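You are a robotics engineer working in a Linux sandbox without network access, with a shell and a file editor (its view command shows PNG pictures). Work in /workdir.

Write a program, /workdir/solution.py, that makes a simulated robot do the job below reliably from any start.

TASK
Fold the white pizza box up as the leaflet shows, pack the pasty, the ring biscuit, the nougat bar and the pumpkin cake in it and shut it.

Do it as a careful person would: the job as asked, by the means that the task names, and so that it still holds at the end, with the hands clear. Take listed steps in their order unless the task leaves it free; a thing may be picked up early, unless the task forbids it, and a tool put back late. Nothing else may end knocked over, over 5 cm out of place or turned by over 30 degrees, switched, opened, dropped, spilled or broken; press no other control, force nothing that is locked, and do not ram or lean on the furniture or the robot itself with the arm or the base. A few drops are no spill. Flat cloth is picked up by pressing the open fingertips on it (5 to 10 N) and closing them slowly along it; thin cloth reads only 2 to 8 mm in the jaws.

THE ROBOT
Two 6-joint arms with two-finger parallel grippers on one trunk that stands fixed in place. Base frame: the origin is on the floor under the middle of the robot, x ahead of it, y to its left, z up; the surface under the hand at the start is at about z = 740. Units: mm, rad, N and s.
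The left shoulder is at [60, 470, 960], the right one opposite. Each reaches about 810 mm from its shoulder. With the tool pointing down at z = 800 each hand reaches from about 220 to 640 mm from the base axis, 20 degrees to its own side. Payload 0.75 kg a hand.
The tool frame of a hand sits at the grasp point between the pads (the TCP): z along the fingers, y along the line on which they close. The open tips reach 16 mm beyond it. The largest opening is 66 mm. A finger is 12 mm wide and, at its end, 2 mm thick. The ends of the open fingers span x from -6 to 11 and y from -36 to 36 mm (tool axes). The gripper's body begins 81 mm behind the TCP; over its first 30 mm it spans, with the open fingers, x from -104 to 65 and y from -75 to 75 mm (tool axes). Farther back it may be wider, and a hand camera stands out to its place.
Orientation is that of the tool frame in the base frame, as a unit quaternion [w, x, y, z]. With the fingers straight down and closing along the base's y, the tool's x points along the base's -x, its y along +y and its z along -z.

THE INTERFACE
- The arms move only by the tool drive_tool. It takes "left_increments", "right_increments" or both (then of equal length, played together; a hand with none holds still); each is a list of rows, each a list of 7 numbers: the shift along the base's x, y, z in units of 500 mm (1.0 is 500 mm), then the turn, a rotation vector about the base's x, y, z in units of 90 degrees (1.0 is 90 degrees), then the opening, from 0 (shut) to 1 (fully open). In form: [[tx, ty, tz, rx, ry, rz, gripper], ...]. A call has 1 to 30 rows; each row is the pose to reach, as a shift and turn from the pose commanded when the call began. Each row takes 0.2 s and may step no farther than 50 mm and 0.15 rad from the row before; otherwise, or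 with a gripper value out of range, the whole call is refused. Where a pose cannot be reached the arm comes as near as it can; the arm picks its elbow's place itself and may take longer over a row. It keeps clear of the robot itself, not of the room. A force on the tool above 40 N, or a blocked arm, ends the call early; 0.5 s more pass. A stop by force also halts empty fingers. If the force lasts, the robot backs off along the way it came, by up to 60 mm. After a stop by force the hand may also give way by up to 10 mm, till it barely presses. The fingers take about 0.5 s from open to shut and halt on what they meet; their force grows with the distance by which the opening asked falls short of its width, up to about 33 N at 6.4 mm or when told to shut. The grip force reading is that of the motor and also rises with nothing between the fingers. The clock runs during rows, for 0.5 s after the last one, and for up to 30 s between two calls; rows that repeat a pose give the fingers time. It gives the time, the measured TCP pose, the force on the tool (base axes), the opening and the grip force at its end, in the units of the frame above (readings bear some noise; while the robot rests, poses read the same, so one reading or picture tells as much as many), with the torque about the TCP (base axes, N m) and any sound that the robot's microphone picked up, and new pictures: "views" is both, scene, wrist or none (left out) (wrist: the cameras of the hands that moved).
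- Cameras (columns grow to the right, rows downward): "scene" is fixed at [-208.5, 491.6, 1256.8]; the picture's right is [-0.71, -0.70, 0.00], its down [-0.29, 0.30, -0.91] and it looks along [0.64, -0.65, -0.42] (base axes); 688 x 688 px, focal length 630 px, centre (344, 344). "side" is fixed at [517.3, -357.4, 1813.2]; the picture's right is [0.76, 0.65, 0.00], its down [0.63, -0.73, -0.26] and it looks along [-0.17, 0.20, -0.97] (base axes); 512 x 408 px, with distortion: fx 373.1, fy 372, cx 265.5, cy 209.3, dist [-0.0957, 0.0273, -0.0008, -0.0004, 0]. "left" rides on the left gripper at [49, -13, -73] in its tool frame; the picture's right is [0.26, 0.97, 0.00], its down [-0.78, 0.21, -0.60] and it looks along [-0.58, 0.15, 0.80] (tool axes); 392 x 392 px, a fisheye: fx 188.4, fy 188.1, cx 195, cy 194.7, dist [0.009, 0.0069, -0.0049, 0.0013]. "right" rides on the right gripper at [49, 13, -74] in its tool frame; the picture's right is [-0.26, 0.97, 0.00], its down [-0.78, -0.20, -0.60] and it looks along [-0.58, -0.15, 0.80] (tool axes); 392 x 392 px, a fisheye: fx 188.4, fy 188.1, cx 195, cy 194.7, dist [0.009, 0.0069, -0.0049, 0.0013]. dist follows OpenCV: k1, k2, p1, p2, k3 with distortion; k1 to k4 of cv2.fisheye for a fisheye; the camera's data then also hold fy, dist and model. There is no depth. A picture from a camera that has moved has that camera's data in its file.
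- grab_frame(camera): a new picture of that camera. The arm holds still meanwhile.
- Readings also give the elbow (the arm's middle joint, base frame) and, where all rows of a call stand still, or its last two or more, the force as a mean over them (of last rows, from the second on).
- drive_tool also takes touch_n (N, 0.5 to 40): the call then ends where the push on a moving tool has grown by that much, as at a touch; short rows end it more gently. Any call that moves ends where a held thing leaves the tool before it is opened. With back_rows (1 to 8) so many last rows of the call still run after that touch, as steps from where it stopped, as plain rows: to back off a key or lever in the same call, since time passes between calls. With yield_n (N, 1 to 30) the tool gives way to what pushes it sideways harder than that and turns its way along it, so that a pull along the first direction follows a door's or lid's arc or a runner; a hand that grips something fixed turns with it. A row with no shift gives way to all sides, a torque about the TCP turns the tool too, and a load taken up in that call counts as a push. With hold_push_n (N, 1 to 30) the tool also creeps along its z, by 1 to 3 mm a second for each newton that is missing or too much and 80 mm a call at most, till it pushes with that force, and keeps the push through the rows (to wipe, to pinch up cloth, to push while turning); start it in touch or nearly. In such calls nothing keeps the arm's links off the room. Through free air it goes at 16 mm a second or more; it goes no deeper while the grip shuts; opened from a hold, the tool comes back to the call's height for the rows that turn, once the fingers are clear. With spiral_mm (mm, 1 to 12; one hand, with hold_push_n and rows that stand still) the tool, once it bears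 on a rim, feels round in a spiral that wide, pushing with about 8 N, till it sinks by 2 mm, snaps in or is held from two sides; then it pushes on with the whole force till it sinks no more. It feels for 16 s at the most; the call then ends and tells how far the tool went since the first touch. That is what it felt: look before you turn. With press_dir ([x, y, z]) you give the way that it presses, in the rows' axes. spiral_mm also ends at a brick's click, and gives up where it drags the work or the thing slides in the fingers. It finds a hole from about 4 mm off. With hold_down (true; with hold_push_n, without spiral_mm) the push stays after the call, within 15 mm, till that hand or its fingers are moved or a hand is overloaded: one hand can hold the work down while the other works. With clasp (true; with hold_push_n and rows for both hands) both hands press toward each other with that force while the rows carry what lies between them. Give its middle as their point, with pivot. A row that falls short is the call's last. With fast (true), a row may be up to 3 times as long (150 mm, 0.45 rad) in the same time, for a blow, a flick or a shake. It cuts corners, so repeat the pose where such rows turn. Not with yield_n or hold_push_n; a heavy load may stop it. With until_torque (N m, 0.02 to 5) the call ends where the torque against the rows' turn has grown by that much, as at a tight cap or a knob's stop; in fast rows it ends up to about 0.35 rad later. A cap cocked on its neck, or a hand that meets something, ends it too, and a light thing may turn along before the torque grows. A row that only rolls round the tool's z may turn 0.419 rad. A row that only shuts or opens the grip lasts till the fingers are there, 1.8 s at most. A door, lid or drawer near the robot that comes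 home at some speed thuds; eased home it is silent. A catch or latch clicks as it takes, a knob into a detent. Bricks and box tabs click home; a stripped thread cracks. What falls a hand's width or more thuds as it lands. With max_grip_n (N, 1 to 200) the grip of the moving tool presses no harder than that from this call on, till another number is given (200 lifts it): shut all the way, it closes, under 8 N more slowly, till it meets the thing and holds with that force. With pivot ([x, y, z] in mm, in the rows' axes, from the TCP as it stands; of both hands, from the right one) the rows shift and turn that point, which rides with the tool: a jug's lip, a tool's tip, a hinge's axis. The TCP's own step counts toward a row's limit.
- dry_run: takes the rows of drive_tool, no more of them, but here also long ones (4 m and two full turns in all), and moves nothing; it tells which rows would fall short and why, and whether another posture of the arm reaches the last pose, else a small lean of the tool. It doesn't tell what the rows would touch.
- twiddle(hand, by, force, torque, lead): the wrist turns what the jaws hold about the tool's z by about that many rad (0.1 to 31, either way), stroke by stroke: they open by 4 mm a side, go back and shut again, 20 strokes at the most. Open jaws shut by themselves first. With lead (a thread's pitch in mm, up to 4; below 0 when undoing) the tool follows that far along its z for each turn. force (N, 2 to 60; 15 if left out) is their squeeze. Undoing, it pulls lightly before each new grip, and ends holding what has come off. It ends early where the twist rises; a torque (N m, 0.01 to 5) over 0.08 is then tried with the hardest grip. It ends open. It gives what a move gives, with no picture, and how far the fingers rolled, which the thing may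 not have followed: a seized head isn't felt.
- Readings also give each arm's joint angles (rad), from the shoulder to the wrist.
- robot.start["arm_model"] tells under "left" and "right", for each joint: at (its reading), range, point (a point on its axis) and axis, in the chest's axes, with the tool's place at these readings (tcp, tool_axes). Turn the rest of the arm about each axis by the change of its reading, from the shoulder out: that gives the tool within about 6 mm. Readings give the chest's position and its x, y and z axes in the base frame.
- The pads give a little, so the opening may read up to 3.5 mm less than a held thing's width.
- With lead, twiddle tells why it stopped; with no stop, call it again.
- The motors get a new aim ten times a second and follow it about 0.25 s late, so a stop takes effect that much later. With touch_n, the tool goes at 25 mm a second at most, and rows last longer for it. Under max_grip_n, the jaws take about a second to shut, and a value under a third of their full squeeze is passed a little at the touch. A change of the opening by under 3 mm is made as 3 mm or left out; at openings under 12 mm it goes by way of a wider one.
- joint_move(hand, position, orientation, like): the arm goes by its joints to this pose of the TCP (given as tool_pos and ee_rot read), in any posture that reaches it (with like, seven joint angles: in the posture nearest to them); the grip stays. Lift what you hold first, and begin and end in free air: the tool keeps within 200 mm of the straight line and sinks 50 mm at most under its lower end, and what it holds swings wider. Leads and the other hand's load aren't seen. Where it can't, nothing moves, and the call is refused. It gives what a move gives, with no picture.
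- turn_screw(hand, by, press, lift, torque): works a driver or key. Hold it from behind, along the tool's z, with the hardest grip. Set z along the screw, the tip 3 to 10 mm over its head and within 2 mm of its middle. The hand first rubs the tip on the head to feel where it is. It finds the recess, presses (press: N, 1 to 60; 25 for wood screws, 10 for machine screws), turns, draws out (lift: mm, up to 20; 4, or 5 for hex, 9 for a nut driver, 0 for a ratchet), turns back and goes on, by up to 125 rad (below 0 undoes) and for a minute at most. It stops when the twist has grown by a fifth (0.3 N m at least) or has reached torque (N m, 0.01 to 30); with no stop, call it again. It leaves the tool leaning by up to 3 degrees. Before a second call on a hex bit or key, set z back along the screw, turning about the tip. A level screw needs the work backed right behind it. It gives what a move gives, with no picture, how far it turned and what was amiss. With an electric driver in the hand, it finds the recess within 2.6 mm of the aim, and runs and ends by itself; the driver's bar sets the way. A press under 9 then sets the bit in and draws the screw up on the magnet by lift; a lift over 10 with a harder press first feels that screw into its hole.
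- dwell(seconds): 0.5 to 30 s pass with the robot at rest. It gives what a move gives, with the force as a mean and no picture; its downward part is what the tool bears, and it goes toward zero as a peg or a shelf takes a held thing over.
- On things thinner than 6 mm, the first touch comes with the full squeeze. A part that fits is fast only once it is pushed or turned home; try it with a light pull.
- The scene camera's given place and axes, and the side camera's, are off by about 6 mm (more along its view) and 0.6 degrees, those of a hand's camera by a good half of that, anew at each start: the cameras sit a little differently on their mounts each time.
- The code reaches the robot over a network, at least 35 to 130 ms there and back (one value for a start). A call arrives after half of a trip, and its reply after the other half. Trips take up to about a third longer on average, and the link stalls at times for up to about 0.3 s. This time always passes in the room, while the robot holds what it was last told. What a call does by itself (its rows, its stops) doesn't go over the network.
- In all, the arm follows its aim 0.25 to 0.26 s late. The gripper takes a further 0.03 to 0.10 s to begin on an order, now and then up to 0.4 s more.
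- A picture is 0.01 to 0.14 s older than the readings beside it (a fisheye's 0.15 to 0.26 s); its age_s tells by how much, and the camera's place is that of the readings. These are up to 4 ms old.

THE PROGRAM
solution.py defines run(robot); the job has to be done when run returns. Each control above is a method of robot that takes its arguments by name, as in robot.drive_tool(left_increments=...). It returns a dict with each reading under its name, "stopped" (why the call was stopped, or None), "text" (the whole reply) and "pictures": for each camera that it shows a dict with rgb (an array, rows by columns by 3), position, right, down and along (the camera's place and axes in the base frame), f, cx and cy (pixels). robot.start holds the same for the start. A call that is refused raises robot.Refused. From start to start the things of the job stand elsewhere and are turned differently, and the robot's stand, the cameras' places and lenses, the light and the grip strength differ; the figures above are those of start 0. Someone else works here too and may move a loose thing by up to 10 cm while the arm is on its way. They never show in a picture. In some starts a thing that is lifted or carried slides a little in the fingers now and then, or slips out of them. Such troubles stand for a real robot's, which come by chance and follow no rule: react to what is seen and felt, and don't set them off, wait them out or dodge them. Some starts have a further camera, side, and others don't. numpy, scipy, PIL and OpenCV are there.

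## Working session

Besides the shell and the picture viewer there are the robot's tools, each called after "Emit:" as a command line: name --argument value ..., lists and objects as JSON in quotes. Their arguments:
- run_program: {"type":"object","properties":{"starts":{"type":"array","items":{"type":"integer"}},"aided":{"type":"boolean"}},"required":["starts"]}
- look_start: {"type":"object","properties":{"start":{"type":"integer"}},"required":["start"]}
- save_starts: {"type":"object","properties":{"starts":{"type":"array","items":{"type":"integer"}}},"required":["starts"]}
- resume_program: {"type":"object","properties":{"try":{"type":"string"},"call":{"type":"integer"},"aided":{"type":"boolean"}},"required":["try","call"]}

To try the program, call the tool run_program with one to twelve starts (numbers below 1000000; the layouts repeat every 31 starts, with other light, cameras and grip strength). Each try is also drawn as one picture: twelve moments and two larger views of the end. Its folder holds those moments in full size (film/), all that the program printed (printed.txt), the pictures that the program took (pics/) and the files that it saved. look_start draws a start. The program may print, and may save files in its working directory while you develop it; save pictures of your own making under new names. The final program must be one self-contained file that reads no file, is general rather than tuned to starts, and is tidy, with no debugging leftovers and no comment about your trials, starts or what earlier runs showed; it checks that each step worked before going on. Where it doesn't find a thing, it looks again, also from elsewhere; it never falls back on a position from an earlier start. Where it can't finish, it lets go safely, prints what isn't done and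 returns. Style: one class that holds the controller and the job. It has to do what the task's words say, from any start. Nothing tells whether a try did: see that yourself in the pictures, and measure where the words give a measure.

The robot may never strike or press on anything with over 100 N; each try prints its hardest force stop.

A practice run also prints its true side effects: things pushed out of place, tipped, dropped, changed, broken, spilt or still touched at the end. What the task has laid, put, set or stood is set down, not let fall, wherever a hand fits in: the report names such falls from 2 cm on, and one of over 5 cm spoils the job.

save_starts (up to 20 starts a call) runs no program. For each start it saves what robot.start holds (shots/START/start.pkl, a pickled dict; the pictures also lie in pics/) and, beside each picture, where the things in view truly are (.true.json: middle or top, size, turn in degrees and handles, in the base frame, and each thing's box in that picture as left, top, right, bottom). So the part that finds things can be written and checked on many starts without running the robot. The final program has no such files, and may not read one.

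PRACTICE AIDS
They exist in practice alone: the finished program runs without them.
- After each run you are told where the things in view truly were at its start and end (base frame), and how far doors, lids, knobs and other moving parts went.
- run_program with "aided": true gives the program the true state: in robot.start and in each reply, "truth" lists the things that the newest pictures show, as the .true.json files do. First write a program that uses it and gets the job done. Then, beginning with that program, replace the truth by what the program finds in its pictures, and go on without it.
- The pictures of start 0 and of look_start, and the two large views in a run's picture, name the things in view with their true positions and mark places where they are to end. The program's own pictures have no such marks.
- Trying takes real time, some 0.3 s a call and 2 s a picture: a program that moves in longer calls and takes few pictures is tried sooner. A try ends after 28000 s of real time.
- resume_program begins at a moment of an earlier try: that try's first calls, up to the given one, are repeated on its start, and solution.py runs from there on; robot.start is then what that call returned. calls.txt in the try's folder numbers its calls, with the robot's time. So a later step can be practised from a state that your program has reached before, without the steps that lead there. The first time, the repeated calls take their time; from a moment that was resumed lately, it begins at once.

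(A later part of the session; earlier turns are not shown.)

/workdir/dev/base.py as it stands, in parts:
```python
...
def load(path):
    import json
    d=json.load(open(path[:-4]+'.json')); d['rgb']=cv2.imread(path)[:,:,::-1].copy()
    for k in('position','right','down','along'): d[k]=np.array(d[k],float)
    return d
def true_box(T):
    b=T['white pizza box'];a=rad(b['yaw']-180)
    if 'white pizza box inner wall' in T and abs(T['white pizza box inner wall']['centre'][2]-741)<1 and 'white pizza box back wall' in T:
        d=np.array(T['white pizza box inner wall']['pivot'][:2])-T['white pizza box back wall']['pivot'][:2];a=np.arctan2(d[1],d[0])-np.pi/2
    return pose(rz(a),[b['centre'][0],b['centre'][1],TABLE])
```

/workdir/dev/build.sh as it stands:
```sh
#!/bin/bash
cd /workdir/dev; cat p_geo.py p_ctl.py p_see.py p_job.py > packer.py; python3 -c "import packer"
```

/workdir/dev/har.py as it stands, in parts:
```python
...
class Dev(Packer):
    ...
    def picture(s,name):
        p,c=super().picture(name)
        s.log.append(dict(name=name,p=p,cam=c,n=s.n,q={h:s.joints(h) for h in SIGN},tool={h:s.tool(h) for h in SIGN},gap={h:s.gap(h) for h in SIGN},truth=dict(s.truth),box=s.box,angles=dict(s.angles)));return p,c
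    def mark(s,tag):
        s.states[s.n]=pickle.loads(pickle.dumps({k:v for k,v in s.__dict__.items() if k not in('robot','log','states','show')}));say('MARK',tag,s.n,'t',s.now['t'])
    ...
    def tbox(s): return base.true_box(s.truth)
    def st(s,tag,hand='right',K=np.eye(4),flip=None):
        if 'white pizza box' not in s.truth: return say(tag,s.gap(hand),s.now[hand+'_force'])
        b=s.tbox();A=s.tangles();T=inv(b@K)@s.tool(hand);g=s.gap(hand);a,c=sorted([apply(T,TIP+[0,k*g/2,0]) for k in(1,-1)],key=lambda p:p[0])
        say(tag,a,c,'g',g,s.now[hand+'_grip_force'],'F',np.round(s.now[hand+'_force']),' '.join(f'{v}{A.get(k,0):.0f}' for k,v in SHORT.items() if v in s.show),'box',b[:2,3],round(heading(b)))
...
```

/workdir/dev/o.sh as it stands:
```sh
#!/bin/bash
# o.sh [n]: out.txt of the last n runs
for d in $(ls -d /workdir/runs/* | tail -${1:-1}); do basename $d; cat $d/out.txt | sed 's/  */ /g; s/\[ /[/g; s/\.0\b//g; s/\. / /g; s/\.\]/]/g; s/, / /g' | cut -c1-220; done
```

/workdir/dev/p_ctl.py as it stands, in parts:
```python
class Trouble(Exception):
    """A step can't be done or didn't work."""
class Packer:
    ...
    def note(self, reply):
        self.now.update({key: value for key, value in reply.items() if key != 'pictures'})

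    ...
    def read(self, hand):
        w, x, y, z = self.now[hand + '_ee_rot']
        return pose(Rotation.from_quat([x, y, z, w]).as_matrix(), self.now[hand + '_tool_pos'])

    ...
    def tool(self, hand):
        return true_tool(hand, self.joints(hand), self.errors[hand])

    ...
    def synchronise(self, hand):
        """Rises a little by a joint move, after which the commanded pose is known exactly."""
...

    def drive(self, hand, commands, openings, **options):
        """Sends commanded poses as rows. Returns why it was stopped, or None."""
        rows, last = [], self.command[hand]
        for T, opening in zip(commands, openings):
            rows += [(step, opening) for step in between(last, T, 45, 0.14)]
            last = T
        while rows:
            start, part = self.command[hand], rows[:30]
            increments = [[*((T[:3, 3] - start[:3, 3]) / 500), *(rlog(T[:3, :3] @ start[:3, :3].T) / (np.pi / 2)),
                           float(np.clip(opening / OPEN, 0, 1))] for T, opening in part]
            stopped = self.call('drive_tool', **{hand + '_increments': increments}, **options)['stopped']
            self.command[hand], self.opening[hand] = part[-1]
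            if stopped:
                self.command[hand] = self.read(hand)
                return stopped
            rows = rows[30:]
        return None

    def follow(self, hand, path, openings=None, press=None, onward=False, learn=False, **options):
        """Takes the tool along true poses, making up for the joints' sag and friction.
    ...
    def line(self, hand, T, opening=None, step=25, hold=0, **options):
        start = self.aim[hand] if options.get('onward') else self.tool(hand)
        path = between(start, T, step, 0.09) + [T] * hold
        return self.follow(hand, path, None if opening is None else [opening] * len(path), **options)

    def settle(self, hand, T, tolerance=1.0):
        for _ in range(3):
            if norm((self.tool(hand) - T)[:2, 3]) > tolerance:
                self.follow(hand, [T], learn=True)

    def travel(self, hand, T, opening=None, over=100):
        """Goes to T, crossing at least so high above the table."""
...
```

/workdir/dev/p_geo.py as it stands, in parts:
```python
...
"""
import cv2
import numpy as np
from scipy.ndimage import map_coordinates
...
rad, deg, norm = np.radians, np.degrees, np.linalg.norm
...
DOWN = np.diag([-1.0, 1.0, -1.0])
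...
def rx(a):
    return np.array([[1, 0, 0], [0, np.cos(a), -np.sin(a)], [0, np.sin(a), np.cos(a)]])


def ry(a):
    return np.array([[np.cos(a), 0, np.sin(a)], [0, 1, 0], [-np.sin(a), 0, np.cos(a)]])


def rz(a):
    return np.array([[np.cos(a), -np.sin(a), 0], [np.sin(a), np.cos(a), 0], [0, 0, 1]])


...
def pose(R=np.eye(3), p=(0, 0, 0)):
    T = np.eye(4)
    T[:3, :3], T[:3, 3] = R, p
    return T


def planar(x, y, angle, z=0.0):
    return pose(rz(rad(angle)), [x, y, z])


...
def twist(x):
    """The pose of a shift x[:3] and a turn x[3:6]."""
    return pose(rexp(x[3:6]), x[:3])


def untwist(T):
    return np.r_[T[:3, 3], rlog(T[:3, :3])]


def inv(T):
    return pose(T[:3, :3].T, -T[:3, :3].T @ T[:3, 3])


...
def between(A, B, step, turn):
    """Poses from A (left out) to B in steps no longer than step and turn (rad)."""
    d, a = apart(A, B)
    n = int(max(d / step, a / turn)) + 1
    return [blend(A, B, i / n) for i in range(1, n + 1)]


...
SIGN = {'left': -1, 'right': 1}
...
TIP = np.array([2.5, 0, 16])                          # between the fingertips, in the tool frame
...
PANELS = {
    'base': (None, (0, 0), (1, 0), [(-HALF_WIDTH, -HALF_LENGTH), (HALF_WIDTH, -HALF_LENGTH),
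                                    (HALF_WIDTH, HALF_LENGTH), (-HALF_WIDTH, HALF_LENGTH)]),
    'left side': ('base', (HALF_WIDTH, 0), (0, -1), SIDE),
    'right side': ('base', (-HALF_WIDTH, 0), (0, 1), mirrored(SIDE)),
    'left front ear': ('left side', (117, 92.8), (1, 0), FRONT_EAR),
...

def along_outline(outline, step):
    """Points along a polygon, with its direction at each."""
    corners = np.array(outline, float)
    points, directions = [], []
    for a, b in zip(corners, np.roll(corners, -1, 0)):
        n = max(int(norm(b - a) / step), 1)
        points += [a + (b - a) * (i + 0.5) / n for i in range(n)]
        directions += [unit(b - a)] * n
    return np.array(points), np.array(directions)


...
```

```bash
cd /workdir; cat dev/ops.py; echo ------------; cat solution.py
```

```text
from exp import *
def two(P,Q,flip=1):
    """hand with the pressed tip at P and the other tip at Q, as upright as that allows"""
    y=-flip*unit(Q-P);z=unit(np.array([0,0,-1.])+y*y[2]);R=np.c_[np.cross(y,z),y,z]
    return pose(R,(P+Q)/2-R@[2.5,0,16])
KA=K(0,149,90)
def rest(peak,n=1): return max(0,.595*(peak-14.5*n))
class Y(X):
    extra=[]
    def gap(s): return s.r[s.h+'_finger_gap']
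    def at(s,Kf,flip,names,y=0):
        s.Kf,s.Kw,s.names,s.y=Kf,s.box()@Kf,names,y
        def cost(f):
            try: q=np.array([s.solve(s.h,hand(s.Kw,-20,2,90+r,40,y,f,'in')) for r in(-2,25,52)]);return np.abs(q[:,5]).max()+9*(np.ptp(q[:,5])>3)
            except RuntimeError: return 99
        s.flip=flip or min((1,-1),key=cost)
    def say(s,t):
        h=s.h;g=s.gap();T=inv(s.box()@s.Kf)@s.tcp(h);A=s.angles();b=s.box()
        say(t,'in',app(T,[2.5,s.flip*g/2,16]).round(1),'out',app(T,[2.5,-s.flip*g/2,16]).round(1),'gap',g,s.r[h+'_grip_force'],'F',s.r[h+'_force'],[A.get(n) for n in s.names+s.extra],'box',b[:2,3],round(deg(np.arctan2(b[1,0],b[0,0])),1))
    def P(s,r,g,z=2): return hand(s.Kw,-s.a,z,90+r,g,s.y,s.flip,'in')
    def down(s,a,r,g=66,N=20,high=75):
        s.a=a;s.N=N;s.rg=(r,g)
        s.travel(s.P(r,g,high),g);s.line(s.h,s.P(r,g,9),g,learn=True);s.settle(s.h,s.P(r,g,8))
        s.play(s.h,[s.P(r,g,z) for z in(5,2,.5,.5,2,2)],push=np.outer([0,0,0,0,.6,1],[0,0,-N]))
    def up(s,high=75):
        r,g=s.rg;s.line(s.h,s.P(r,g,8),g,step=3,rest=False);s.line(s.h,s.P(r,g,high),g)
    def go(s,seq,F=14,N=None,dr=5,dg=4):
        lr,lg=s.rg;Ts=[];G=[]
        for r,g in seq:
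            n=max(int(np.ceil(abs(lg-g)/dg-.3)),int(np.ceil(abs(r-lr)/dr)),1)
            for r_,g_ in zip(np.linspace(lr,r,n+1)[1:],np.linspace(lg,g,n+1)[1:]): Ts.append(s.P(r_,g_));G.append(g_)
            lr,lg=r,g
        G=[s.rg[1]]+G;Ts.append(Ts[-1]);s.rg=(lr,lg)
        s.goon=True;r=s.play(s.h,Ts,G,fresh=False,push=[0,0,-(N or s.N)],max_grip_n=F);s.goon=False;return r
    def raise_(s,L,n=1,r0=-1.9,clear=3.5,goal=30,tops=(20,32,35,35,35,35,35,35),N=20):
        h=s.h;F=[0,0,-N];th=0;k=0;fails=0;a=None
        while s.restang()<goal:
            top=tops[k]
            if a is None:
                s.Kw=s.box()@s.Kf;th=s.restang() if k else 0
                s.down(65.3-L*np.cos(rad(th))-clear-(0 if k==0 else 1),r0,N=N,high=75 if not fails else 25);s.say('down');a=s.a;fresh=True
            ge=a+L*np.cos(rad(th))+L*np.sin(rad(th))*np.tan(rad(r0-6))
            s.play(h,[s.P(r0,ge)]*6,[ge-(7 if k==0 else 12)]*6,fresh=False,push=F,max_grip_n=10);s.say(f'close e{ge:.1f}')
            g0=s.gap()
            if k==0: a=g0+.7-L
            al=np.arctan2(L*np.sin(rad(th)),a+L*np.cos(rad(th)))-rad(r0 if th else 0)
            D=lambda r:a*np.cos(al+rad(r))+np.sqrt(L**2-(a*np.sin(al+rad(r)))**2)
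            G=lambda r:g0+(D(r)-D(r0))*np.cos(al)
            if k==0: parts=[(list(r0+np.cumsum([.4,.4,.5,.5,.7,.9,1.1,1.3]))+list(np.linspace(r0+5.8,20,10)[1:]),10)]+([(np.linspace(20,top,8)[1:],7)] if top>20 else [])
            else: parts=[(np.linspace(r0,15,6)[1:],10),(np.linspace(15,top,8)[1:],7)]
            ok=True
            for rs,sq in parts:
                r=s.play(h,[s.P(r,G(r)) for r in rs],[G(rs[-1])-(6 if k==0 else 10)]*len(rs),fresh=False,push=F,max_grip_n=sq);s.rg=(rs[-1],s.gap())
                if r['stopped'] or s.r[h+'_grip_force']<2.5: ok=False;break
            s.say(f'roll{rs[-1]} G{G(rs[-1]):.1f}')
            s.go([(max(rs[-1]-12,0),min(66,s.gap()+9)),(-1,66)],F=15)
            if not ok:
                fails+=1;say('SLIP');s.up(25);a=None
                if fails>4: raise RuntimeError('slip')
                continue
            psi=al+rad(top);peak=deg(psi+np.arcsin(a/L*np.sin(psi)));th=max(th,rest(peak,n));k+=1;r0=-1;s.say(f'back pk{peak:.0f} th{th:.0f}')
    def restang(s): A=s.angles();return sum(A[n] for n in s.names)
    def fold(s,seq=((-1,40),(5,26),(25,15),(48,9))):
        s.go(seq,dg=3.2);s.say('over');s.go([(20,35),(0,62)]);s.say('rel');s.up();s.say('left')
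    def flatten(s,L,seq=((35,55),(47,45),(50,35),(52,25),(52,18),(50,12)),N=22,hold=0):
        s.Kw=s.box()@s.Kf;s.down(66-L*np.cos(rad(s.restang()))-3,2,N=N);s.say(f'landed {s.a:.1f}')
        for p in seq: s.go([p],F=25);s.say(f'flat{p}')
        if hold: s.pic('scene');s.call('dwell',seconds=hold);s.say('held')
        s.go([(45,45),(2,64)]);s.say('rel');s.up();s.say('left')
    def ear(s,su,sv,way=((-5,66),(-20,48),(-12,24),(30,14),(70,22),(74,45),(72,64)),P=(40,54),N=16,r=3.5,hold=5,talk=True):
        """su: +1 left side; sv: +1 front"""
        h=s.h;B=s.box();side='left' if su>0 else 'right';s.names=[side+(' front ear' if sv>0 else ' back ear'),side+' side'];s.Kf=np.eye(4)
        p=np.array([su*(SU-P[1]),sv*(92.8+P[0]),2.])
        def T(y,g,dz=0,slant=0):
            y=rad(y);o=[su*slant*max(dz-6,0),0,dz];return B@two(p+o,p+o+g*np.array([su*np.cos(y)*np.cos(rad(r)),-sv*np.sin(y)*np.cos(rad(r)),np.sin(rad(r))]),s.flip)
        best=None
        for s.flip in(1,-1):
            try: q=np.array([s.solve(h,T(*w)) for w in way]);c=np.abs(q[:,5]).max()+(np.ptp(q[:,5])>3)*9
            except RuntimeError: continue
            if best is None or c<best[0]: best=(c,s.flip)
        s.flip=best[1];w=way[0]
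        s.travel(T(*w,62,.25),66);s.line(h,T(*w,7,.25),learn=True,step=15);s.settle(h,T(*w,6))
        s.play(h,[T(*w,z) for z in(3,0,-1.5,-1.5,0,0)],push=np.outer([0,0,0,0,.6,1],[0,0,-N]));s.say('ear down')
        s.goon=True
        for a,b in zip(way,way[1:]):
            n=int(max(abs(a[0]-b[0])/6,abs(a[1]-b[1])/4))+1;W=np.linspace(a,b,n+1)
            s.play(h,[T(*w) for w in W[1:]]+[T(*b)],list(W[:,1]),fresh=False,push=[0,0,-N],max_grip_n=20)
            if talk: s.say(f'ear{b}')
        for _ in range(hold): s.call('dwell',seconds=1);talk and s.say('hold')
        y,g=way[-1];W=np.linspace((y,g),(y-12,12),12)
        if talk:
            for i in range(1,12,2): s.play(h,[T(*w) for w in W[i:i+2]],list(W[i:i+2,1]),fresh=False,push=[0,0,-N]);s.say('back')
            W=W[-2:]
        s.play(h,[T(*w) for w in W[1:]]+[T(*W[-1])],list(W[:,1]),fresh=False,push=[0,0,-N]);s.goon=False;s.say('ear rel')
        s.line(h,T(*W[-1],6),step=3,rest=False);s.line(h,T(*W[-1],75));s.say('ear left')
    def side(s,Kf,flip,name):
        s.at(Kf,flip,[name]);s.raise_(50.8);s.fold()
        s.Kw=s.box()@Kf;s.down(43,2,N=20);s.go([(35,55),(47,45),(50,28)],F=25);s.call('dwell',seconds=8);s.say('peak');s.go([(45,45),(2,64)]);s.up();s.say('side')
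    def travel(s,T,g,h=None,over=835):
        h=h or s.h;C=s.tcp(h)
        if np.linalg.norm((T-C)[:2,3])<60 and np.linalg.norm(rlog(T[:3,:3]@C[:3,:3].T))<.6: return s.line(h,T,g)
        A,Z=C.copy(),T.copy();A[2,3]=max(A[2,3],over);Z[2,3]=max(Z[2,3],over)
        q0,q1=s.solve(h,A),s.solve(h,Z);n=int(max(np.linalg.norm((A-Z)[:3,3])/35,np.abs(q1-q0).max()/.12))+1;Ts=[blend(C,A,.5),A]
        for t in np.linspace(0,1,n+1)[1:]:
            F=s.cal[h]['base']@fk(h,q0+(q1-q0)*t+s.cal[h]['off']);F[2,3]=A[2,3]+(Z-A)[2,3]*t;Ts.append(F)
        Ts+=[blend(Z,T,.5),T];s.play(h,Ts,[s.g[h]]*2+[g]*(len(Ts)-2))
------------
import sys; sys.path.insert(0,'/workdir/dev')
from ops import *
import packer
@main
def run(robot):
    c=Y(robot,CAL1,('029_start1',227));h='right';l='left'
    S=pickle.load(open('/workdir/runs/036_start1/states.pkl','rb'))[48];e=S['errors'][l];G=true_box(S['truth'])@inv(S['box'])
    c.cal[l]=dict(off=e[:6],base=G@packer.twist(e[6:12]))
    p=np.array([330,60,950.]);c.call('joint_move',hand=l,position=list(p),orientation=[0,1,0,0]);c.cmd[l]=pose(rz(np.pi)@DOWN,p);c.g[l]=50
    c.extra=['wall top','inner wall','left front ear','right front ear','left side','right side'];c.at(KF,0,['front wall'],y=-45)
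    c.flip=1 if hand(c.Kw,0,0,90,0,0,1)[0,0]<0 else -1
    c.a=20;c.travel(c.P(-1,66,100),66);c.line(h,c.P(-1,66,28),66,step=15);c.down(30,-1,N=16,high=14);c.say('down')
    c.go([(10,62),(22,57),(32,53)]);c.say('held');assert c.angles()['front wall']>80;c.Kw0=c.Kw;Kb=c.box()@KF
    def L(x,z,g):
        T=hand(np.eye(4),x,z,60,g,50,-c.flip,'in');p=np.array([x,50,z]);R=rx(rad(-15));return Kb@pose(R,p-R@p)@T
    c.travel(L(-20,110,50),50,h=l,over=860);c.line(l,L(-30,75,50),learn=True);c.say('L over');say((inv(Kb)@c.tcp(l)-inv(Kb)@L(-30,75,50))[:3,3])
    for w in[(-30,58,50),(-27,45,48),(-21,36,42),(-16,32,38)]:
        c.line(l,L(*w),w[2],step=5,push=[0,0,-3],fresh=False);c.say(f'L{w}');say((inv(Kb)@c.tcp(l)-inv(Kb)@L(*w))[:3,3],c.r['left_force'])
    c.pic('scene');c.mark('hook')
    c.go([(18,44),(3,34)]);c.say('cage')
    c.line(l,L(-28,50,50),50,step=6);c.line(l,L(-15,120,50),50);c.say('L gone');c.line(l,L(100,160,50),50);c.mark('cage');c.pic('scene')
```

```bash
cd /workdir; cat runs/038_start1/out.txt; ls runs/038_start1 runs/038_start1/pics; cat dev/exp.py dev/ctl.py | head -230
```

```text
down in [-29.7 -45.3   2.5] out [ 33.7 -45.    1.2] gap 63.4 0.0 F [4.8, 5.7, 9.4] [51.0, 4.0, 75.3, 87.0, 86.8, 77.1, 77.1] box [ 377. -233.] -2.0
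held in [-31.2 -45.2   2.9] out [ 14.9 -44.8  31.3] gap 54.1 0.0 F [5.7, 2.9, 11.6] [88.6, 4.0, 75.7, 94.7, 94.7, 77.5, 77.4] box [ 377. -233.] -2.0
L over in [-31.3 -45.    3. ] out [ 14.5 -44.6  31.2] gap 53.8 0.1 F [5.8, 4.6, 11.1] [88.6, 4.0, 75.7, 94.7, 94.8, 77.5, 77.4] box [ 377. -233.] -2.0
[-3.46  1.78  4.12]
L(-30, 58, 50) in [-31.5 -45.    2.9] out [ 14.3 -44.7  31.1] gap 53.8 0.1 F [5.4, 4.6, 8.9] [90.7, 4.0, 76.8, 97.8, 97.9, 77.9, 77.9] box [ 377. -233.] -2.0
[-0.48  1.12  4.72] [-1.2, 2.2, 6.8]
L(-27, 45, 48) in [-31.6 -45.    2.9] out [ 13.9 -44.7  30.9] gap 53.4 0.1 F [4.0, 5.1, 9.1] [92.2, 4.1, 79.7, 100.2, 100.3, 78.7, 78.7] box [ 377. -233.] -2.0
[-5.23  1.04 14.67] [-1.3, -3.5, 10.1]
L(-21, 36, 42) in [-31.6 -45.    2.8] out [ 13.9 -44.7  30.8] gap 53.4 0.0 F [5.4, 4.8, 9.9] [90.5, 5.1, 90.4, 98.7, 98.8, 81.2, 81.2] box [ 377. -233.] -2.0
[-8.95  1.12 17.76] [0.1, -9.6, 12.0]
L(-16, 32, 38) in [-31.6 -45.8   2.8] out [ 14.6 -45.6  31.4] gap 54.4 0.0 F [4.2, 5.1, 10.7] [87.9, 5.1, 94.4, 94.8, 95.0, 81.8, 81.8] box [ 376. -233.] -2.0
[-9.66  1.48 21.39] [2.5, -12.5, 6.3]
MARK hook 244
cage in [-36.4 -44.1   2.1] out [  5.5 -43.8   4. ] gap 41.9 13.0 F [-8.1, -7.7, 19.7] [84.0, 3.9, 105.5, 88.6, 88.6, 83.8, 83.8] box [ 376. -233.] -3.0
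L gone in [-36.3 -44.    2.1] out [  5.6 -43.6   4. ] gap 41.9 12.7 F [-5.5, -5.2, 20.5] [83.8, 3.6, 105.9, 88.7, 88.7, 84.0, 84.0] box [ 376. -233.] -3.0
MARK cage 248
runs/038_start1:
calls.txt
film
film.png
log.pkl
out.txt
pics
printed.txt
solution.py
states.pkl

runs/038_start1/pics:
298_scene.json
298_scene.png
303_scene.json
303_scene.png
from ctl import *
# crease frames in the box frame: x outward along the flat panel, z up
def K(u,v,deg_): return pose(rz(rad(deg_)),[u,v,0])
KL,KR,KF,KB=K(SU,0,0),K(-SU,0,180),K(0,FV,90),K(0,-FV,-90)
def hand(Kw,x,z,th,gap=0,y=0,flip=1,ref='mid'):
    """fingertip reference point at (x,y,z) of the crease frame; th: hand elevation (90 = upright, <90 leaning outward)"""
    R=ry(-rad(th-90))@rz(rad(90*flip))@DOWN
    o={'mid':0,'in':flip,'out':-flip}[ref]*gap/2
    return Kw@pose(R,np.array([x,y,z])-R@[2.5,o,16])
class X(Ctl):
    h='right'
    def box(s): return true_box(s.truth)
    def st(s,tag,Kw=None,names=None,flip=1):
        h=s.h;g=s.r[h+'_finger_gap'];b=s.box();T=inv(b if Kw is None else Kw)@s.tcp(h);A=s.angles()
        t=s.truth['white pizza box']
        say(tag,'in',app(T,[2.5,flip*g/2,16]).round(1),'out',app(T,[2.5,-flip*g/2,16]).round(1),'gap',g,s.r[h+'_grip_force'],'F',s.r[h+'_force'],[A.get(n) for n in names or []],'box',t['centre'],t['yaw'],t['tilt'])
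    def lift(s,Kw,L,flip=1,y=0,top=18,names=None):
        """pinch the panel's edge and roll the hand to raise it"""
        h=s.h;x=L+4-65;F=[0,0,-16]
        P=lambda z,th,g:hand(Kw,x,z,th,g,y,flip,'in')
        s.joints(h,P(70,89,66),66)
        s.line(h,P(10,89,66),66);s.line(h,P(6,89,66))
        s.line(h,P(2,89,66),step=2,push=F);s.st('down',Kw,names,flip)
        s.line(h,P(2,89,62),0,fresh=False,push=F,hold=3,max_grip_n=10);s.st('close',Kw,names,flip)
        a=-x;r=rad(top);g=a*np.cos(r)+np.sqrt(L**2-(a*np.sin(r))**2)
        s.line(h,P(2,90+top,g),0,fresh=False,astep=.03,step=3,push=F);s.st('roll',Kw,names,flip)
        s.line(h,P(2,90+top,66),66,hold=2,push=F,fresh=False)
        s.line(h,P(10,90+top,66),66,step=5);s.st('up',Kw,names,flip)
    def arc(s,Kw,r,a0,a1,flip=1,y=0,g=0,z0=1,**k):
        n=int(abs(a1-a0)/4.5)+1
        return s.play(s.h,[hand(Kw,r*np.cos(rad(a)),z0+r*np.sin(rad(a)),a,0,y,flip) for a in np.linspace(a0,a1,n+1)[1:]],[g]*n,**k)
    def wall(s,Kf,L,flip=1,y=0,names=None,F0=17,clear=4,stages=None):
        h=s.h;Kw=s.box()@Kf;x=L+clear-65;F=[0,0,-F0]
        P=lambda z,th,g:hand(Kw,x,z,th,g,y,flip,'in')
        st=lambda t:s.st(t,s.box()@Kf,names,flip)
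        gap=lambda:s.r[h+'_finger_gap']
        s.land(Kw,x,-1.3,flip,y,F0=F0);st('down')
        a=None;th=0;r0=-1.3
        for stage in stages:
            ge=62 if a is None else a+L*np.cos(rad(th))+L*np.sin(rad(th))*np.tan(rad(r0-6))
            s.line(h,P(2,90+r0,ge),0,fresh=False,push=F,hold=5,max_grip_n=stage[0][1]);st('close')
            if a is None: a=gap()-L
            g0=gap();al=np.arctan2(L*np.sin(rad(th)),a+L*np.cos(rad(th)))-rad(r0)
            D=lambda r:a*np.cos(al+rad(r))+np.sqrt(L**2-(a*np.sin(al+rad(r)))**2)
            G=lambda r:g0+(D(r)-D(r0))*np.cos(al)
            last=r0
            for top,sq in stage:
                rs=np.linspace(last,top,int((top-last)/2.5)+2)[1:];last=top
                r=s.play(h,[P(2,90+r,G(r)) for r in rs],[0]*len(rs),fresh=False,push=F,max_grip_n=sq);st(f'roll{top} G{G(top):.1f}')
                if r['stopped'] or gap()<G(top)-12: return
            gs=np.linspace(gap(),66,4)[1:]
            s.play(h,[P(2,90+last,g) for g in gs],list(gs),fresh=False,push=F,max_grip_n=15,rest=False)
            r0=2;rs=np.linspace(last,r0,10)[1:]
            s.play(h,[P(2,90+r,66) for r in rs],[66]*len(rs),fresh=False,push=F);st('back')
            th=s.angles()[names[0]]
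        s.ctx=(Kw,x,a)
    def squeeze(s,Kf,Kw,x,seq,flip=1,y=0,names=None,F0=17,start=(2,66)):
        h=s.h;F=[0,0,-F0];P=lambda z,th,g:hand(Kw,x,z,th,g,y,flip,'in')
        st=lambda t:s.st(t,s.box()@Kf,names,flip)
        lr,lg=start
        for r,g in seq:
            n=max(int(abs(lg-g)/3.2),int(abs(r-lr)/4),1);rs=np.linspace(lr,r,n+1)[1:];gs=np.linspace(lg,g,n+1)[1:];lr,lg=r,g
            s.play(h,[P(2,90+r,g) for r,g in zip(rs,gs)],list(gs),fresh=False,push=F,max_grip_n=12);st(f'fold{r},{g}')
    def seq(s,Kw,x,seq,start,flip=1,y=0,F0=15,**k):
        P=lambda z,th,g:hand(Kw,x,z,th,g,y,flip,'in');lr,lg=start;Ts=[];G=[]
        for r,g in seq:
            n=max(int(abs(lg-g)/4),int(abs(r-lr)/5),1);rs=np.linspace(lr,r,n+1)[1:];gs=np.linspace(lg,g,n+1)[1:];lr,lg=r,g
            Ts+=[P(2,90+r,g) for r,g in zip(rs,gs)];G+=list(gs)
        return s.play(s.h,Ts,G,fresh=False,push=[0,0,-F0],**k)
    def land(s,Kw,x,r,flip=1,y=0,g=66,F0=15,high=75):
        P=lambda z:hand(Kw,x,z,90+r,g,y,flip,'in')
        s.joints(s.h,P(high),g);s.line(s.h,P(9),g,learn=True);s.settle(s.h,P(8))
        s.play(s.h,[P(5),P(2),P(.5),P(.5),P(2),P(2)],push=np.outer([0,0,0,0,.6,1],[0,0,-F0]))
    def leave(s,Kw,x,r,flip=1,y=0,g=66,high=75):
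        s.line(s.h,hand(Kw,x,8,90+r,g,y,flip,'in'),g,step=3,rest=False);s.line(s.h,hand(Kw,x,high,90+r,g,y,flip,'in'),g)
    def full(s,Kf,L,flip,name,y=0,peak=165):
        N=[name];st=lambda t:s.st(t,s.box()@Kf,N,flip)
        s.ctx=None;s.wall(Kf,L,flip,y,names=N,F0=19,stages=[[(28,12)],[(35,9)],[(35,8)]])
        Kw,x,a=s.ctx
        s.seq(Kw,x,[(2,40),(5,26),(25,15),(48,9)],(2,66),flip,y,max_grip_n=14);st('over')
        s.seq(Kw,x,[(20,35),(2,60)],(48,9),flip,y);st('rel')
        s.leave(Kw,x,2,flip,y,60);st('left')
        if not peak: return
        s.flat(Kf,L,flip,name,y)
    def flat(s,Kf,L,flip,name,y=0):
        N=[name];st=lambda t:s.st(t,s.box()@Kf,N,flip)
        Kw=s.box()@Kf;a=66-5-L*np.cos(rad(s.angles()[name]))-3;say('a',a)
        s.land(Kw,-a+1.5,2,flip,y);st('landed')
        l=(2,66)
        for p in [(35,55),(47,45),(50,35),(52,25),(52,18),(52,12)]:
            s.seq(Kw,-a+1.5,[p],l,flip,y,max_grip_n=25,F0=18);st(f'flat{p}');l=p
        s.pic('scene');s.call('dwell',seconds=15);st('held')
        s.seq(Kw,-a+1.5,[(45,45),(2,62)],l,flip,y);st('rel')
        s.leave(Kw,-a+1.5,2,flip,y,62);st('left')
    def carry(s,Kf,flip,goal,y=0):
        B=s.box();h=s.h;P=lambda B,z:hand(B@Kf,3,z,90,0,y,flip)
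        s.joints(h,P(B,80),40);s.line(h,P(B,28),40);s.line(h,P(B,28),0,hold=5,max_grip_n=14,fresh=False)
        n=int(max(np.linalg.norm((goal-B)[:3,3])/8,np.linalg.norm(rlog(goal[:3,:3]@B[:3,:3].T))/.03))+1
        s.play(h,[P(blend(B,goal,i/n),28) for i in range(1,n+1)],[0]*n,fresh=False)
        s.line(h,P(goal,28),40,hold=2,fresh=False);s.line(h,P(goal,80),40);s.st('carried')
from base import *
import pickle,time,sys
BAND=np.array([3.5,9.5,9,4,5.5,3])*1e-3;SAG=np.array([0,55,23,80,85,0])*1e-3
CAL1=dict(off=np.array([11.79,7.78,4.59,-39.82,-19.5,-25.99])*1e-3,base=pose(rexp(np.array([-3.13,-6.98,3.9])*1e-3),[3.72,-1.43,-.72]),tool=pose(rexp(np.array([-.81,-2.35,-.97])*1e-3),[2.9,3.76,.31]))
CAL0=dict(off=np.zeros(6),base=np.eye(4),tool=np.eye(4))
OUTF=None
def say(*a):
    global OUTF
    if OUTF is None: OUTF=open('out.txt','w')
    print(*a,file=OUTF,flush=True)
class Ctl:
    goon=False
    def __init__(s,robot,cal=None,state=None):
        Ctl.last=s;s.robot=robot;s.r=dict(robot.start);s.truth={};s.log=[];s.note(robot.start)
        s.cal={'left':CAL0,'right':cal or CAL0}
        s.cmd={h:s.read(h) for h in SIGN};s.g={h:s.r[h+'_finger_gap'] for h in SIGN}
        s.n=0;s.states={};s.lean={h:np.zeros(6) for h in SIGN};s.bias={h:np.zeros(6) for h in SIGN}
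        if s.r['t']==0:
            for h in ('right',):
                p=s.cmd[h][:3,3]+[0,0,10];s.call('joint_move',hand=h,position=list(p),orientation=[0,0,1,0]);s.cmd[h]=pose(DOWN,p)
        s.aim={h:s.tcp(h) for h in SIGN}
        if state:
            d=pickle.load(open(f'/workdir/runs/{state[0]}/states.pkl','rb'))[state[1]];s.__dict__.update(d);s.note(robot.start)
    def call(s,name,**k):
        r=getattr(s.robot,name)(**k);s.note(r);s.n+=1;return r
    def mark(s,tag):
        s.states[s.n]=pickle.loads(pickle.dumps({k:getattr(s,k) for k in('cmd','g','n','lean','bias','aim','truth','r','cal')}));say('MARK',tag,s.n);s.save()
    def note(s,r):
        s.r.update({k:v for k,v in r.items() if k!='pictures'})
        for t in r.get('truth',[]): s.truth[t['name']]=t
    def read(s,h): return pose(q2R(s.r[h+'_ee_rot']),s.r[h+'_tool_pos'])
    def q(s,h):
        q=np.delete(s.r[h+'_joint angles'],2);J=jac(h,q)[:3]
        return q+J.T@np.linalg.solve(J@J.T+np.eye(3)*400,np.array(s.r[h+'_tool_pos'])-fk(h,q)[:3,3])
    def tcp(s,h): return s.cal[h]['base']@fk(h,s.q(h)+s.cal[h]['off'])
    def solve(s,h,T):
        q=ik(h,inv(s.cal[h]['base'])@T)
        if q is None: raise RuntimeError('out of reach')
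        q=q-s.cal[h]['off']
        if (q<RANGE[:,0]+.03).any() or (q>RANGE[:,1]-.03).any(): raise RuntimeError(f'limit {q}')
        return q
    def rows(s,h,Ts,gs):
        C=s.cmd[h];return [list((T[:3,3]-C[:3,3])/500)+list(rlog(T[:3,:3]@C[:3,:3].T)/(np.pi/2))+[float(np.clip(g/66,0,1))] for T,g in zip(Ts,gs)]
    def raw(s,h,Ts,gs=None,**k):
        gs=[s.g[h]]*len(Ts) if gs is None else gs
        A=s.cmd[h];TT=[];GG=[]
        for T,g in zip(Ts,gs):
            n=int(max(np.linalg.norm(T[:3,3]-A[:3,3])/45,np.linalg.norm(rlog(T[:3,:3]@A[:3,:3].T))/.14))+1
            TT+=[blend(A,T,i/n) for i in range(1,n+1)];GG+=[g]*n;A=T
        Ts,gs=TT,GG
        i=0;tries=0
        while i<len(Ts):
            j=min(i+30,len(Ts))
            r=s.call('drive_tool',**{h+'_increments':s.rows(h,Ts[i:j],gs[i:j])},**k)
            s.cmd[h]=Ts[j-1];s.g[h]=gs[j-1]
            s.log.append(dict(kind='move',h=h,path=Ts[i:j],q=s.q(h),force=r[h+'_force'],torque=r[h+'_wrist_torque'],k=k))
            if r['stopped']:
                say('STOP',r['stopped'][:70])
                if 'commanded pose is now' in r['stopped']: s.cmd[h]=s.read(h)
                if s.goon and 'left the tool' in r['stopped'] and tries<4:
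                    tries+=1;i+=int(r['stopped'].split('row ')[1].split()[0])-1
                    return s.raw(h,Ts[i:],gs[i:],**k)
                break
            i=j
        for l in r['text'].split('\n'):
            if 'sound' in l or 'hear' in l or 'microphone' in l: say('SOUND',l)
        return r
    def play(s,h,Ts,gs=None,push=None,fresh=True,rest=True,learn=False,**k):
        """follow true TCP poses with dead-band feed-forward; push = force (N, base axes) per row"""
        prev=s.q(h) if fresh else s.solve(h,s.aim[h]);out=[];run=np.zeros(6)
        for i,T in enumerate(Ts):
            q=s.solve(h,T);d=q-prev;prev=q
            s.lean[h]=np.clip(s.lean[h]+d/.0012,-1,1);run=np.where(run*d<0,0,run)+d
            F,P,A=fk(h,q,True);lever=(np.cross((F[:3,3]+P[3])/2-P,[0,0,-1])*A).sum(1)/1000
            band=BAND+[0,.023*lever[1],0,0,0,0];qc=q-SAG*lever+s.bias[h]
            if push is not None:
                f=np.asarray(push,float);f=f[i] if f.ndim>1 else f
                qc=qc+jac(h,q)[:3].T@f/1000/STIFF;band=band*.7
            out.append(fk(h,qc+band*s.lean[h]))
        s.aim[h]=Ts[-1]
        if rest and push is None:
            out+=[out[-1],fk(h,qc+band*s.lean[h]*.3)];s.lean[h]*=.3
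            if gs is not None: gs=list(gs)+[gs[-1]]*2
        r=s.raw(h,out,gs,**k)
        if learn: s.bias[h]+=np.clip(q-s.q(h),-.01,.01)*.6*(np.abs(run)>.002)
        return r
    def settle(s,h,T,tol=1.):
        for _ in range(3):
            if np.linalg.norm(s.tcp(h)[:2,3]-T[:2,3])<tol: break
            s.play(h,[T],learn=True)
    def line(s,h,T,g=None,step=25,astep=.09,hold=0,**k):
        C=s.tcp(h) if k.get('fresh',True) else s.aim[h];n=int(max(np.linalg.norm(T[:3,3]-C[:3,3])/step,np.linalg.norm(rlog(T[:3,:3]@C[:3,:3].T))/astep))+1
        g=s.g[h] if g is None else g
        return s.play(h,[blend(C,T,i/n) for i in range(1,n+1)]+[T]*hold,[g]*(n+hold),**k)
    def joints(s,h,T,g=None,**k):
        q0=s.q(h);q1=s.solve(h,T);F=lambda t:s.cal[h]['base']@fk(h,q0+(q1-q0)*t+s.cal[h]['off'])
        P=[F(t) for t in np.linspace(0,1,21)]
        n=int(20*max(max(np.linalg.norm(a[:3,3]-b[:3,3])/28,np.linalg.norm(rlog(a[:3,:3]@b[:3,:3].T))/.1) for a,b in zip(P,P[1:])))+1
        return s.play(h,[F(i/n) for i in range(1,n+1)],[s.g[h] if g is None else g]*n,**k)
    def pic(s,cam,tag=''):
        c=s.call('grab_frame',camera=cam)['pictures'][cam]
        s.log.append(dict(kind='pic',cam=cam,c=c,tag=tag,read={h:s.read(h) for h in SIGN},tcp={h:s.tcp(h) for h in SIGN},q={h:s.q(h) for h in SIGN},cmd=dict(s.cmd),gap={h:s.r[h+'_finger_gap'] for h in SIGN},truth=dict(s.truth),force={h:s.r[h+'_force'] for h in SIGN},cal=s.cal))
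        return c
    def angles(s): return {n[16:]:t['now'] for n,t in s.truth.items() if 'now' in t}
    def save(s): pickle.dump(s.log,open('log.pkl','wb'));pickle.dump(s.states,open('states.pkl','wb'))
STIFF=np.array([150,210,210,100,150,100.])
def main(f):
    def run(robot):
        import traceback
        try: f(robot)
        except Exception: say(traceback.format_exc()[-700:])
        finally: Ctl.last.save()
    return run
```

View /workdir/runs/038_start1/pics/298_scene.png

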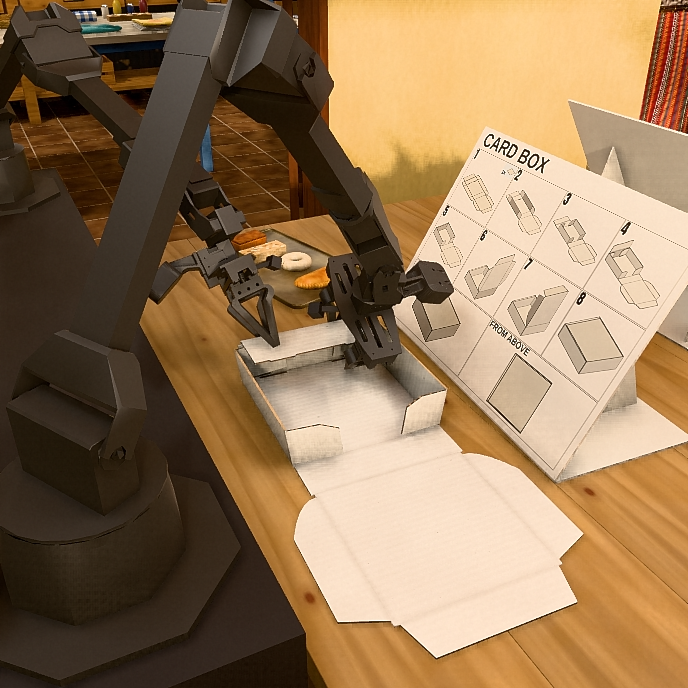

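View /workdir/start0/pics/000_scene.png

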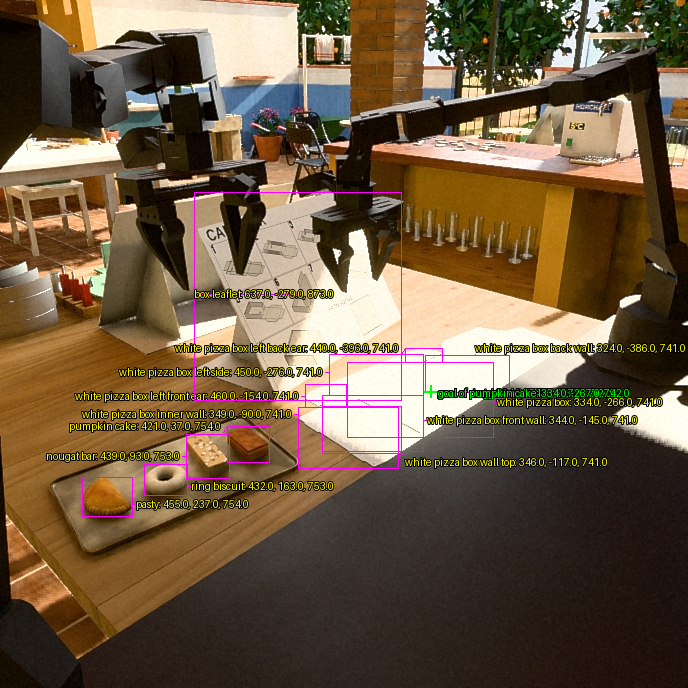

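```bash
cd /workdir
cat >> dev/har.py <<'E'
def adopt(robot,state):
    """a Dev from a state of the old framework (start 1, true gauge)"""
    import ctl
    c=Dev(robot,('036_start1',48));G=c.tbox0=base.true_box(pickle.load(open('/workdir/runs/036_start1/states.pkl','rb'))[48]['truth'])@inv(c.box)
    d=pickle.load(open(f'/workdir/runs/{state[0]}/states.pkl','rb'))[state[1]]
    c.truth=d['truth'];c.now.update(d['r']);c.note(robot.start);c.n=d['n']
    for h in SIGN: c.errors[h][6:12]=untwist(G@twist(c.errors[h][6:12]))
    c.command['right']=d['cmd']['right'];c.opening['right']=d['g']['right'];c.aim['right']=c.tool('right');c.bias['right']=d['bias']['right']
    c.synchronise('left');c.box=c.tbox();return c
E
cat > dev/p_job.py <<'E'

    # ------------------------------------------------------------ working at a crease

    def best_turn(self, hand, paths):
        """Which of two ways round (1 or -1) suits the wrist for paths(turn)."""
        strain, turn = min((self.strain(hand, paths(turn)), turn) for turn in (1, -1))
        if not np.isfinite(strain):
            raise Trouble(f'the {hand} hand can not reach its work')
        return turn

    def land(self, hand, at, opening, force, high=75):
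        """Sets a fingertip down and presses it on; at(height) gives the poses."""
        self.travel(hand, at(high), opening)
        self.line(hand, at(7), opening, step=18, learn=True)
        self.settle(hand, at(6))
        self.follow(hand, [at(z) for z in (3, 0, -1.5, -1.5, 0, 0)], press=np.array([0, 0, 0, 0, 0.6, 1]) * force)

    def leave(self, hand, at, high=75):
        self.follow(hand, [at(2), at(4), at(6)] + between(at(6), at(high), 25, 0.1))

    def work(self, hand, at, way, force, grip=15):
        """Goes through (lean, opening) pairs with one fingertip pressed on; at(lean, opening) gives the poses."""
        steps = [way[0]]
        for a, b in zip(way, way[1:]):
            n = int(max(abs(a[0] - b[0]) / 5, abs(a[1] - b[1]) / 4 - 0.3)) + 1
            steps += list(np.linspace(a, b, n + 1)[1:])
        path = [at(*step) for step in steps[1:] + steps[-1:]]
        self.follow(hand, path, [step[1] for step in steps], press=force, max_grip_n=grip, persist=True)

    def insist(self, hand, path, openings, force):
        """Follows a path against a resistance, aiming beyond it by what the soft joints give."""
        beyond = np.zeros(3)
        for T, opening in zip(path, openings):
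            self.line(hand, pose(p=beyond) @ T, opening, step=5, hold=1, press=force, onward=True)
            beyond = np.clip(beyond + 0.8 * (T - self.tool(hand))[:3, 3], -22, 22)
E
python3 - <<'E'
import re
s=open('/workdir/dev/p_ctl.py').read()
s=s.replace('''    def drive(self, hand, commands, openings, **options):
        """Sends commanded poses as rows. Returns why it was stopped, or None."""''','''    def drive(self, hand, commands, openings, persist=False, **options):
        """Sends commanded poses as rows. Returns why it was stopped, or None.

        With persist it goes on where card has slid out of the fingers.
        """''')
s=s.replace('''                self.command[hand] = self.read(hand)
                return stopped
            rows = rows[30:]''','''                self.command[hand] = self.read(hand)
                row = re.search(r'row (\\d+)', stopped)
                if not (persist and row and 'left the tool' in stopped):
                    return stopped
                part = part[:max(int(row[1]) - 1, 1)]
            rows = rows[len(part):]''')
open('/workdir/dev/p_ctl.py','w').write(s)
s=open('/workdir/dev/p_geo.py').read()
s=s.replace('import cv2\n','import re\n\nimport cv2\n')
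s=s.replace('''def along_outline(outline, step):''','''def crease(name):
    """The frame of a panel's crease in the flat blank: x runs out along the panel, z up."""
    _, point, axis, _ = PANELS[name]
    return planar(*point, deg(np.arctan2(axis[0], -axis[1])))


def astride(x, y, z, lean, opening, turn, tilt=0.0):
    """Tool pose in a crease's frame with the inner fingertip at x, y, z and the other one outward of it.

    lean tips the hand inward, tilt along the crease; turn (1 or -1) picks the way round.
    """
    R = rx(-rad(tilt)) @ ry(-rad(lean)) @ rz(rad(90 * turn)) @ DOWN
    return pose(R, np.array([x, y, z]) - R @ (TIP + [0, turn * opening / 2, 0]))


def along_outline(outline, step):''')
open('/workdir/dev/p_geo.py','w').write(s)
E
dev/build.sh
cat > solution.py <<'E'
import sys; sys.path.insert(0,'/workdir/dev')
from har import *
@main
def run(robot):
    c=adopt(robot,('029_start1',227));h='right';l='left';c.show=('F','A','B','Lf','Rf','Ls','Rs');KF=crease('front wall')
    K=c.tbox()@KF;turn=1 if (K@astride(0,0,0,0,0,1))[0,0]<0 else -1
    R=lambda r,g,z=0,a=30:K@astride(-a,-45,2+z,r,g,turn)
    L=lambda x,z,g:K@astride(x,50,z,-30,g,-turn,15)
    c.travel(l,L(-10,130,50),50,over=150)
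    c.land(h,lambda z:R(-1,66,z,30-np.clip((z-12)*.7,0,10)),66,16,high=100);c.st('down',h,KF)
    c.work(h,R,[(-1,66),(10,62),(22,57),(32,54)],16);c.st('held',h,KF)
    c.line(l,L(-32,72,50),learn=True);c.st('L over',l,KF);c.mark('over')
    W=[(-32,60,50),(-31,52,50),(-28,45,48),(-23,38,44),(-17,33,38),(-14,31,36),(-14,31,36)]
    beyond=np.zeros(3)
    for w in W:
        T=L(*w);c.line(l,pose(p=beyond)@T,w[2],step=5,hold=1,press=5,onward=True);beyond=np.clip(beyond+.8*(T-c.tool(l))[:3,3],-22,22);c.st(f'L{w} {beyond}',l,KF)
    c.st('R',h,KF);c.picture('scene');c.mark('hook')
E
```

```text
(no output)
```

Emit:
resume_program --try "029_start1" --call 227 --aided true

```text
start 1: the program ran to its end; ended at 498 s after 3 calls; force stops 1, the hardest at 40 N; side effects: none; picture: runs/039_start1/film.png
truly, at the start (base frame, mm): white pizza box middle [369.0, -197.0, 741.0], turned 172.0 degrees; pasty middle [497.0, 80.0, 754.0], turned -160.0 degrees; white pizza box inside top [369.0, -199.0, 742.0], turned 172.0 degrees; ring biscuit middle [487.0, 157.0, 753.0], turned -164.0 degrees; nougat bar middle [452.0, 218.0, 753.0], turned -167.0 degrees; pumpkin cake middle [446.0, 276.0, 754.0], turned -162.0 degrees; white pizza box front wall middle [385.0, -77.0, 741.0], turned to -0.0 degrees (shut 90.0, open 0.0); white pizza box wall top middle [389.0, -49.0, 741.0], turned to -0.0 degrees (shut 90.0, open 0.0); white pizza box right front ear middle [270.0, -61.0, 741.0], turned to -0.0 degrees (shut 90.0, open 0.0); white pizza box inner wall middle [393.0, -22.0, 741.0], turned to 0.0 degrees (shut 90.0, open 0.0); baking sheet middle [470.0, 175.0, 744.0], turned -164.0 degrees; white pizza box right side middle [253.0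, -181.0, 741.0], turned to 0.0 degrees (shut 90.0, open 0.0); white pizza box left front ear middle [501.0, -92.0, 741.0], turned to -0.0 degrees (shut 90.0, open 0.0); white pizza box left side middle [484.0, -213.0, 741.0], turned to 0.0 degrees (shut 90.0, open 0.0); white pizza box back wall middle [352.0, -317.0, 741.0], turned to -0.0 degrees (shut 90.0, open 0.0); white pizza box right back ear middle [237.0, -301.0, 741.0], turned to 0.0 degrees (shut 90.0, open 0.0)
truly, at the end (base frame, mm): white pizza box middle [377.0, -233.0, 741.0], turned 178.0 degrees; pasty middle [497.0, 80.0, 754.0], turned -160.0 degrees; white pizza box inside top [377.0, -234.0, 743.0], turned 178.0 degrees; ring biscuit middle [487.0, 157.0, 753.0], turned -164.0 degrees; nougat bar middle [452.0, 218.0, 753.0], turned -167.0 degrees; pumpkin cake middle [446.0, 276.0, 754.0], turned -162.0 degrees; white pizza box inner wall middle [382.0, -118.0, 804.0], turned to 75.2 degrees (shut 90.0, open 0.0); white pizza box wall top middle [382.0, -103.0, 783.0], turned to 4.0 degrees (shut 90.0, open 0.0); white pizza box left front ear middle [449.0, -141.0, 772.0], turned to 87.0 degrees (shut 90.0, open 0.0); white pizza box front wall middle [381.0, -121.0, 761.0], turned to 50.9 degrees (shut 90.0, open 0.0); white pizza box right front ear middle [312.0, -136.0, 772.0], turned to 86.8 degrees (shut 90.0, open 0.0); white pizza box left side middle [474.0, -236.0, 766.0], turned to 77.1 degrees (shut 90.0, open 0.0); white pizza box right side middle [280.0, -229.0, 766.0], turned to 77.1 degrees (shut 90.0, open 0.0); white pizza box left back ear middle [444.0, -333.0, 772.0], turned to 79.6 degrees (shut 90.0, open 0.0); white pizza box right back ear middle [302.0, -330.0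, 772.0], turned to 74.6 degrees (shut 90.0, open 0.0); white pizza box back wall middle [372.0, -353.0, 741.0], turned to -0.0 degrees (shut 90.0, open 0.0)
truly, parts that move: white pizza box front wall turns from 90 (shut) to 0 (open) degrees: -0 at the start, -0 to 50.9 on the way, 50.9 at the end; white pizza box wall top turns from 90 (shut) to 0 (open) degrees: -0 at the start, -0 to 4 on the way, 4 at the end; white pizza box right front ear turns from 90 (shut) to 0 (open) degrees: -0 at the start, -0 to 86.8 on the way, 86.8 at the end; white pizza box inner wall turns from 90 (shut) to 0 (open) degrees: 0 at the start, 0 to 75.2 on the way, 75.2 at the end; white pizza box right side turns from 90 (shut) to 0 (open) degrees: 0 at the start, 0 to 77.1 on the way, 77.1 at the end; white pizza box left front ear turns from 90 (shut) to 0 (open) degrees: -0 at the start, -0 to 87 on the way, 87 at the end; white pizza box left side turns from 90 (shut) to 0 (open) degrees: 0 at the start, 0 to 77.1 on the way, 77.1 at the end; white pizza box back wall turns from 90 (shut) to 0 (open) degrees: -0 at the start, -0 to -0 on the way, -0 at the end
```

```bash
cd /workdir; dev/o.sh
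```

```text
039_start1
STOP 229 stopped in row 28 (left hand): the force on the tool passed its limit at 40 N (the reading
^^^^^^^^^^^^^^^^^^^^^^^^^^^^^^^^^^^^^^^^^^^^^^^^^^^
 like=list(self.now[hand + '_joint angles']))
 ^^^^^^^^^^^^^^^^^^^^^^^^^^^^^^^^^^^^^^^^^^^^
 File "/workdir/dev/har.py" line 22 in call
 r=super().call(control,**k);s.n+=1
 File "/workdir/dev/packer.py" line 445 in call
 reply = getattr(self.robot control)(**arguments)
 ~~~~~~~~~~~~^^
Refused: it found no way there; nothing moved
```

```bash
cd /workdir; tail -3 runs/039_start1/calls.txt | cut -c1-400; python3 - <<'E'
import pickle,numpy as np
d=pickle.load(open('runs/029_start1/states.pkl','rb'))[227]
print({k:v for k,v in d['r'].items() if k.startswith('left') or k.startswith('right')})
E
```

```text
227 491.2 s drive_tool
228 492.0 s joint_move
229 498.0 s drive_tool
{'left_tool_pos': [325.5, 139.4, 994.1], 'left_ee_rot': [-0.004, 0.0, 1.0, 0.005], 'left_force': [-0.9, -0.2, -0.1], 'left_wrist_torque': [-0.03, -0.02, 0.02], 'left_finger_gap': 65.9, 'left_grip_force': 0.0, 'left_joint angles': [0.894, 0.243, 0.0, 1.473, 0.002, 1.44, 0.892], 'left_elbow': [141.0, 368.9, 1237.0], 'right_tool_pos': [388.6, -109.9, 849.9], 'right_ee_rot': [-0.02, 0.056, 0.998, 0.01], 'right_force': [-0.3, -1.0, -1.2], 'right_wrist_torque': [0.1, -0.1, 0.03], 'right_finger_gap': 64.0, 'right_grip_force': 0.0, 'right_joint angles': [0.813, 0.595, 0.0, 1.408, 0.049, 1.15, 0.904], 'right_elbow': [209.1, -312.0, 1175.1], "right joints allow a turn about the tool's z of": [2.094, -3.84], 'left_mean force': [-0.01, 0.06, 0.09], 'right_mean force': [0.2, -0.26, 24.09]}
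```

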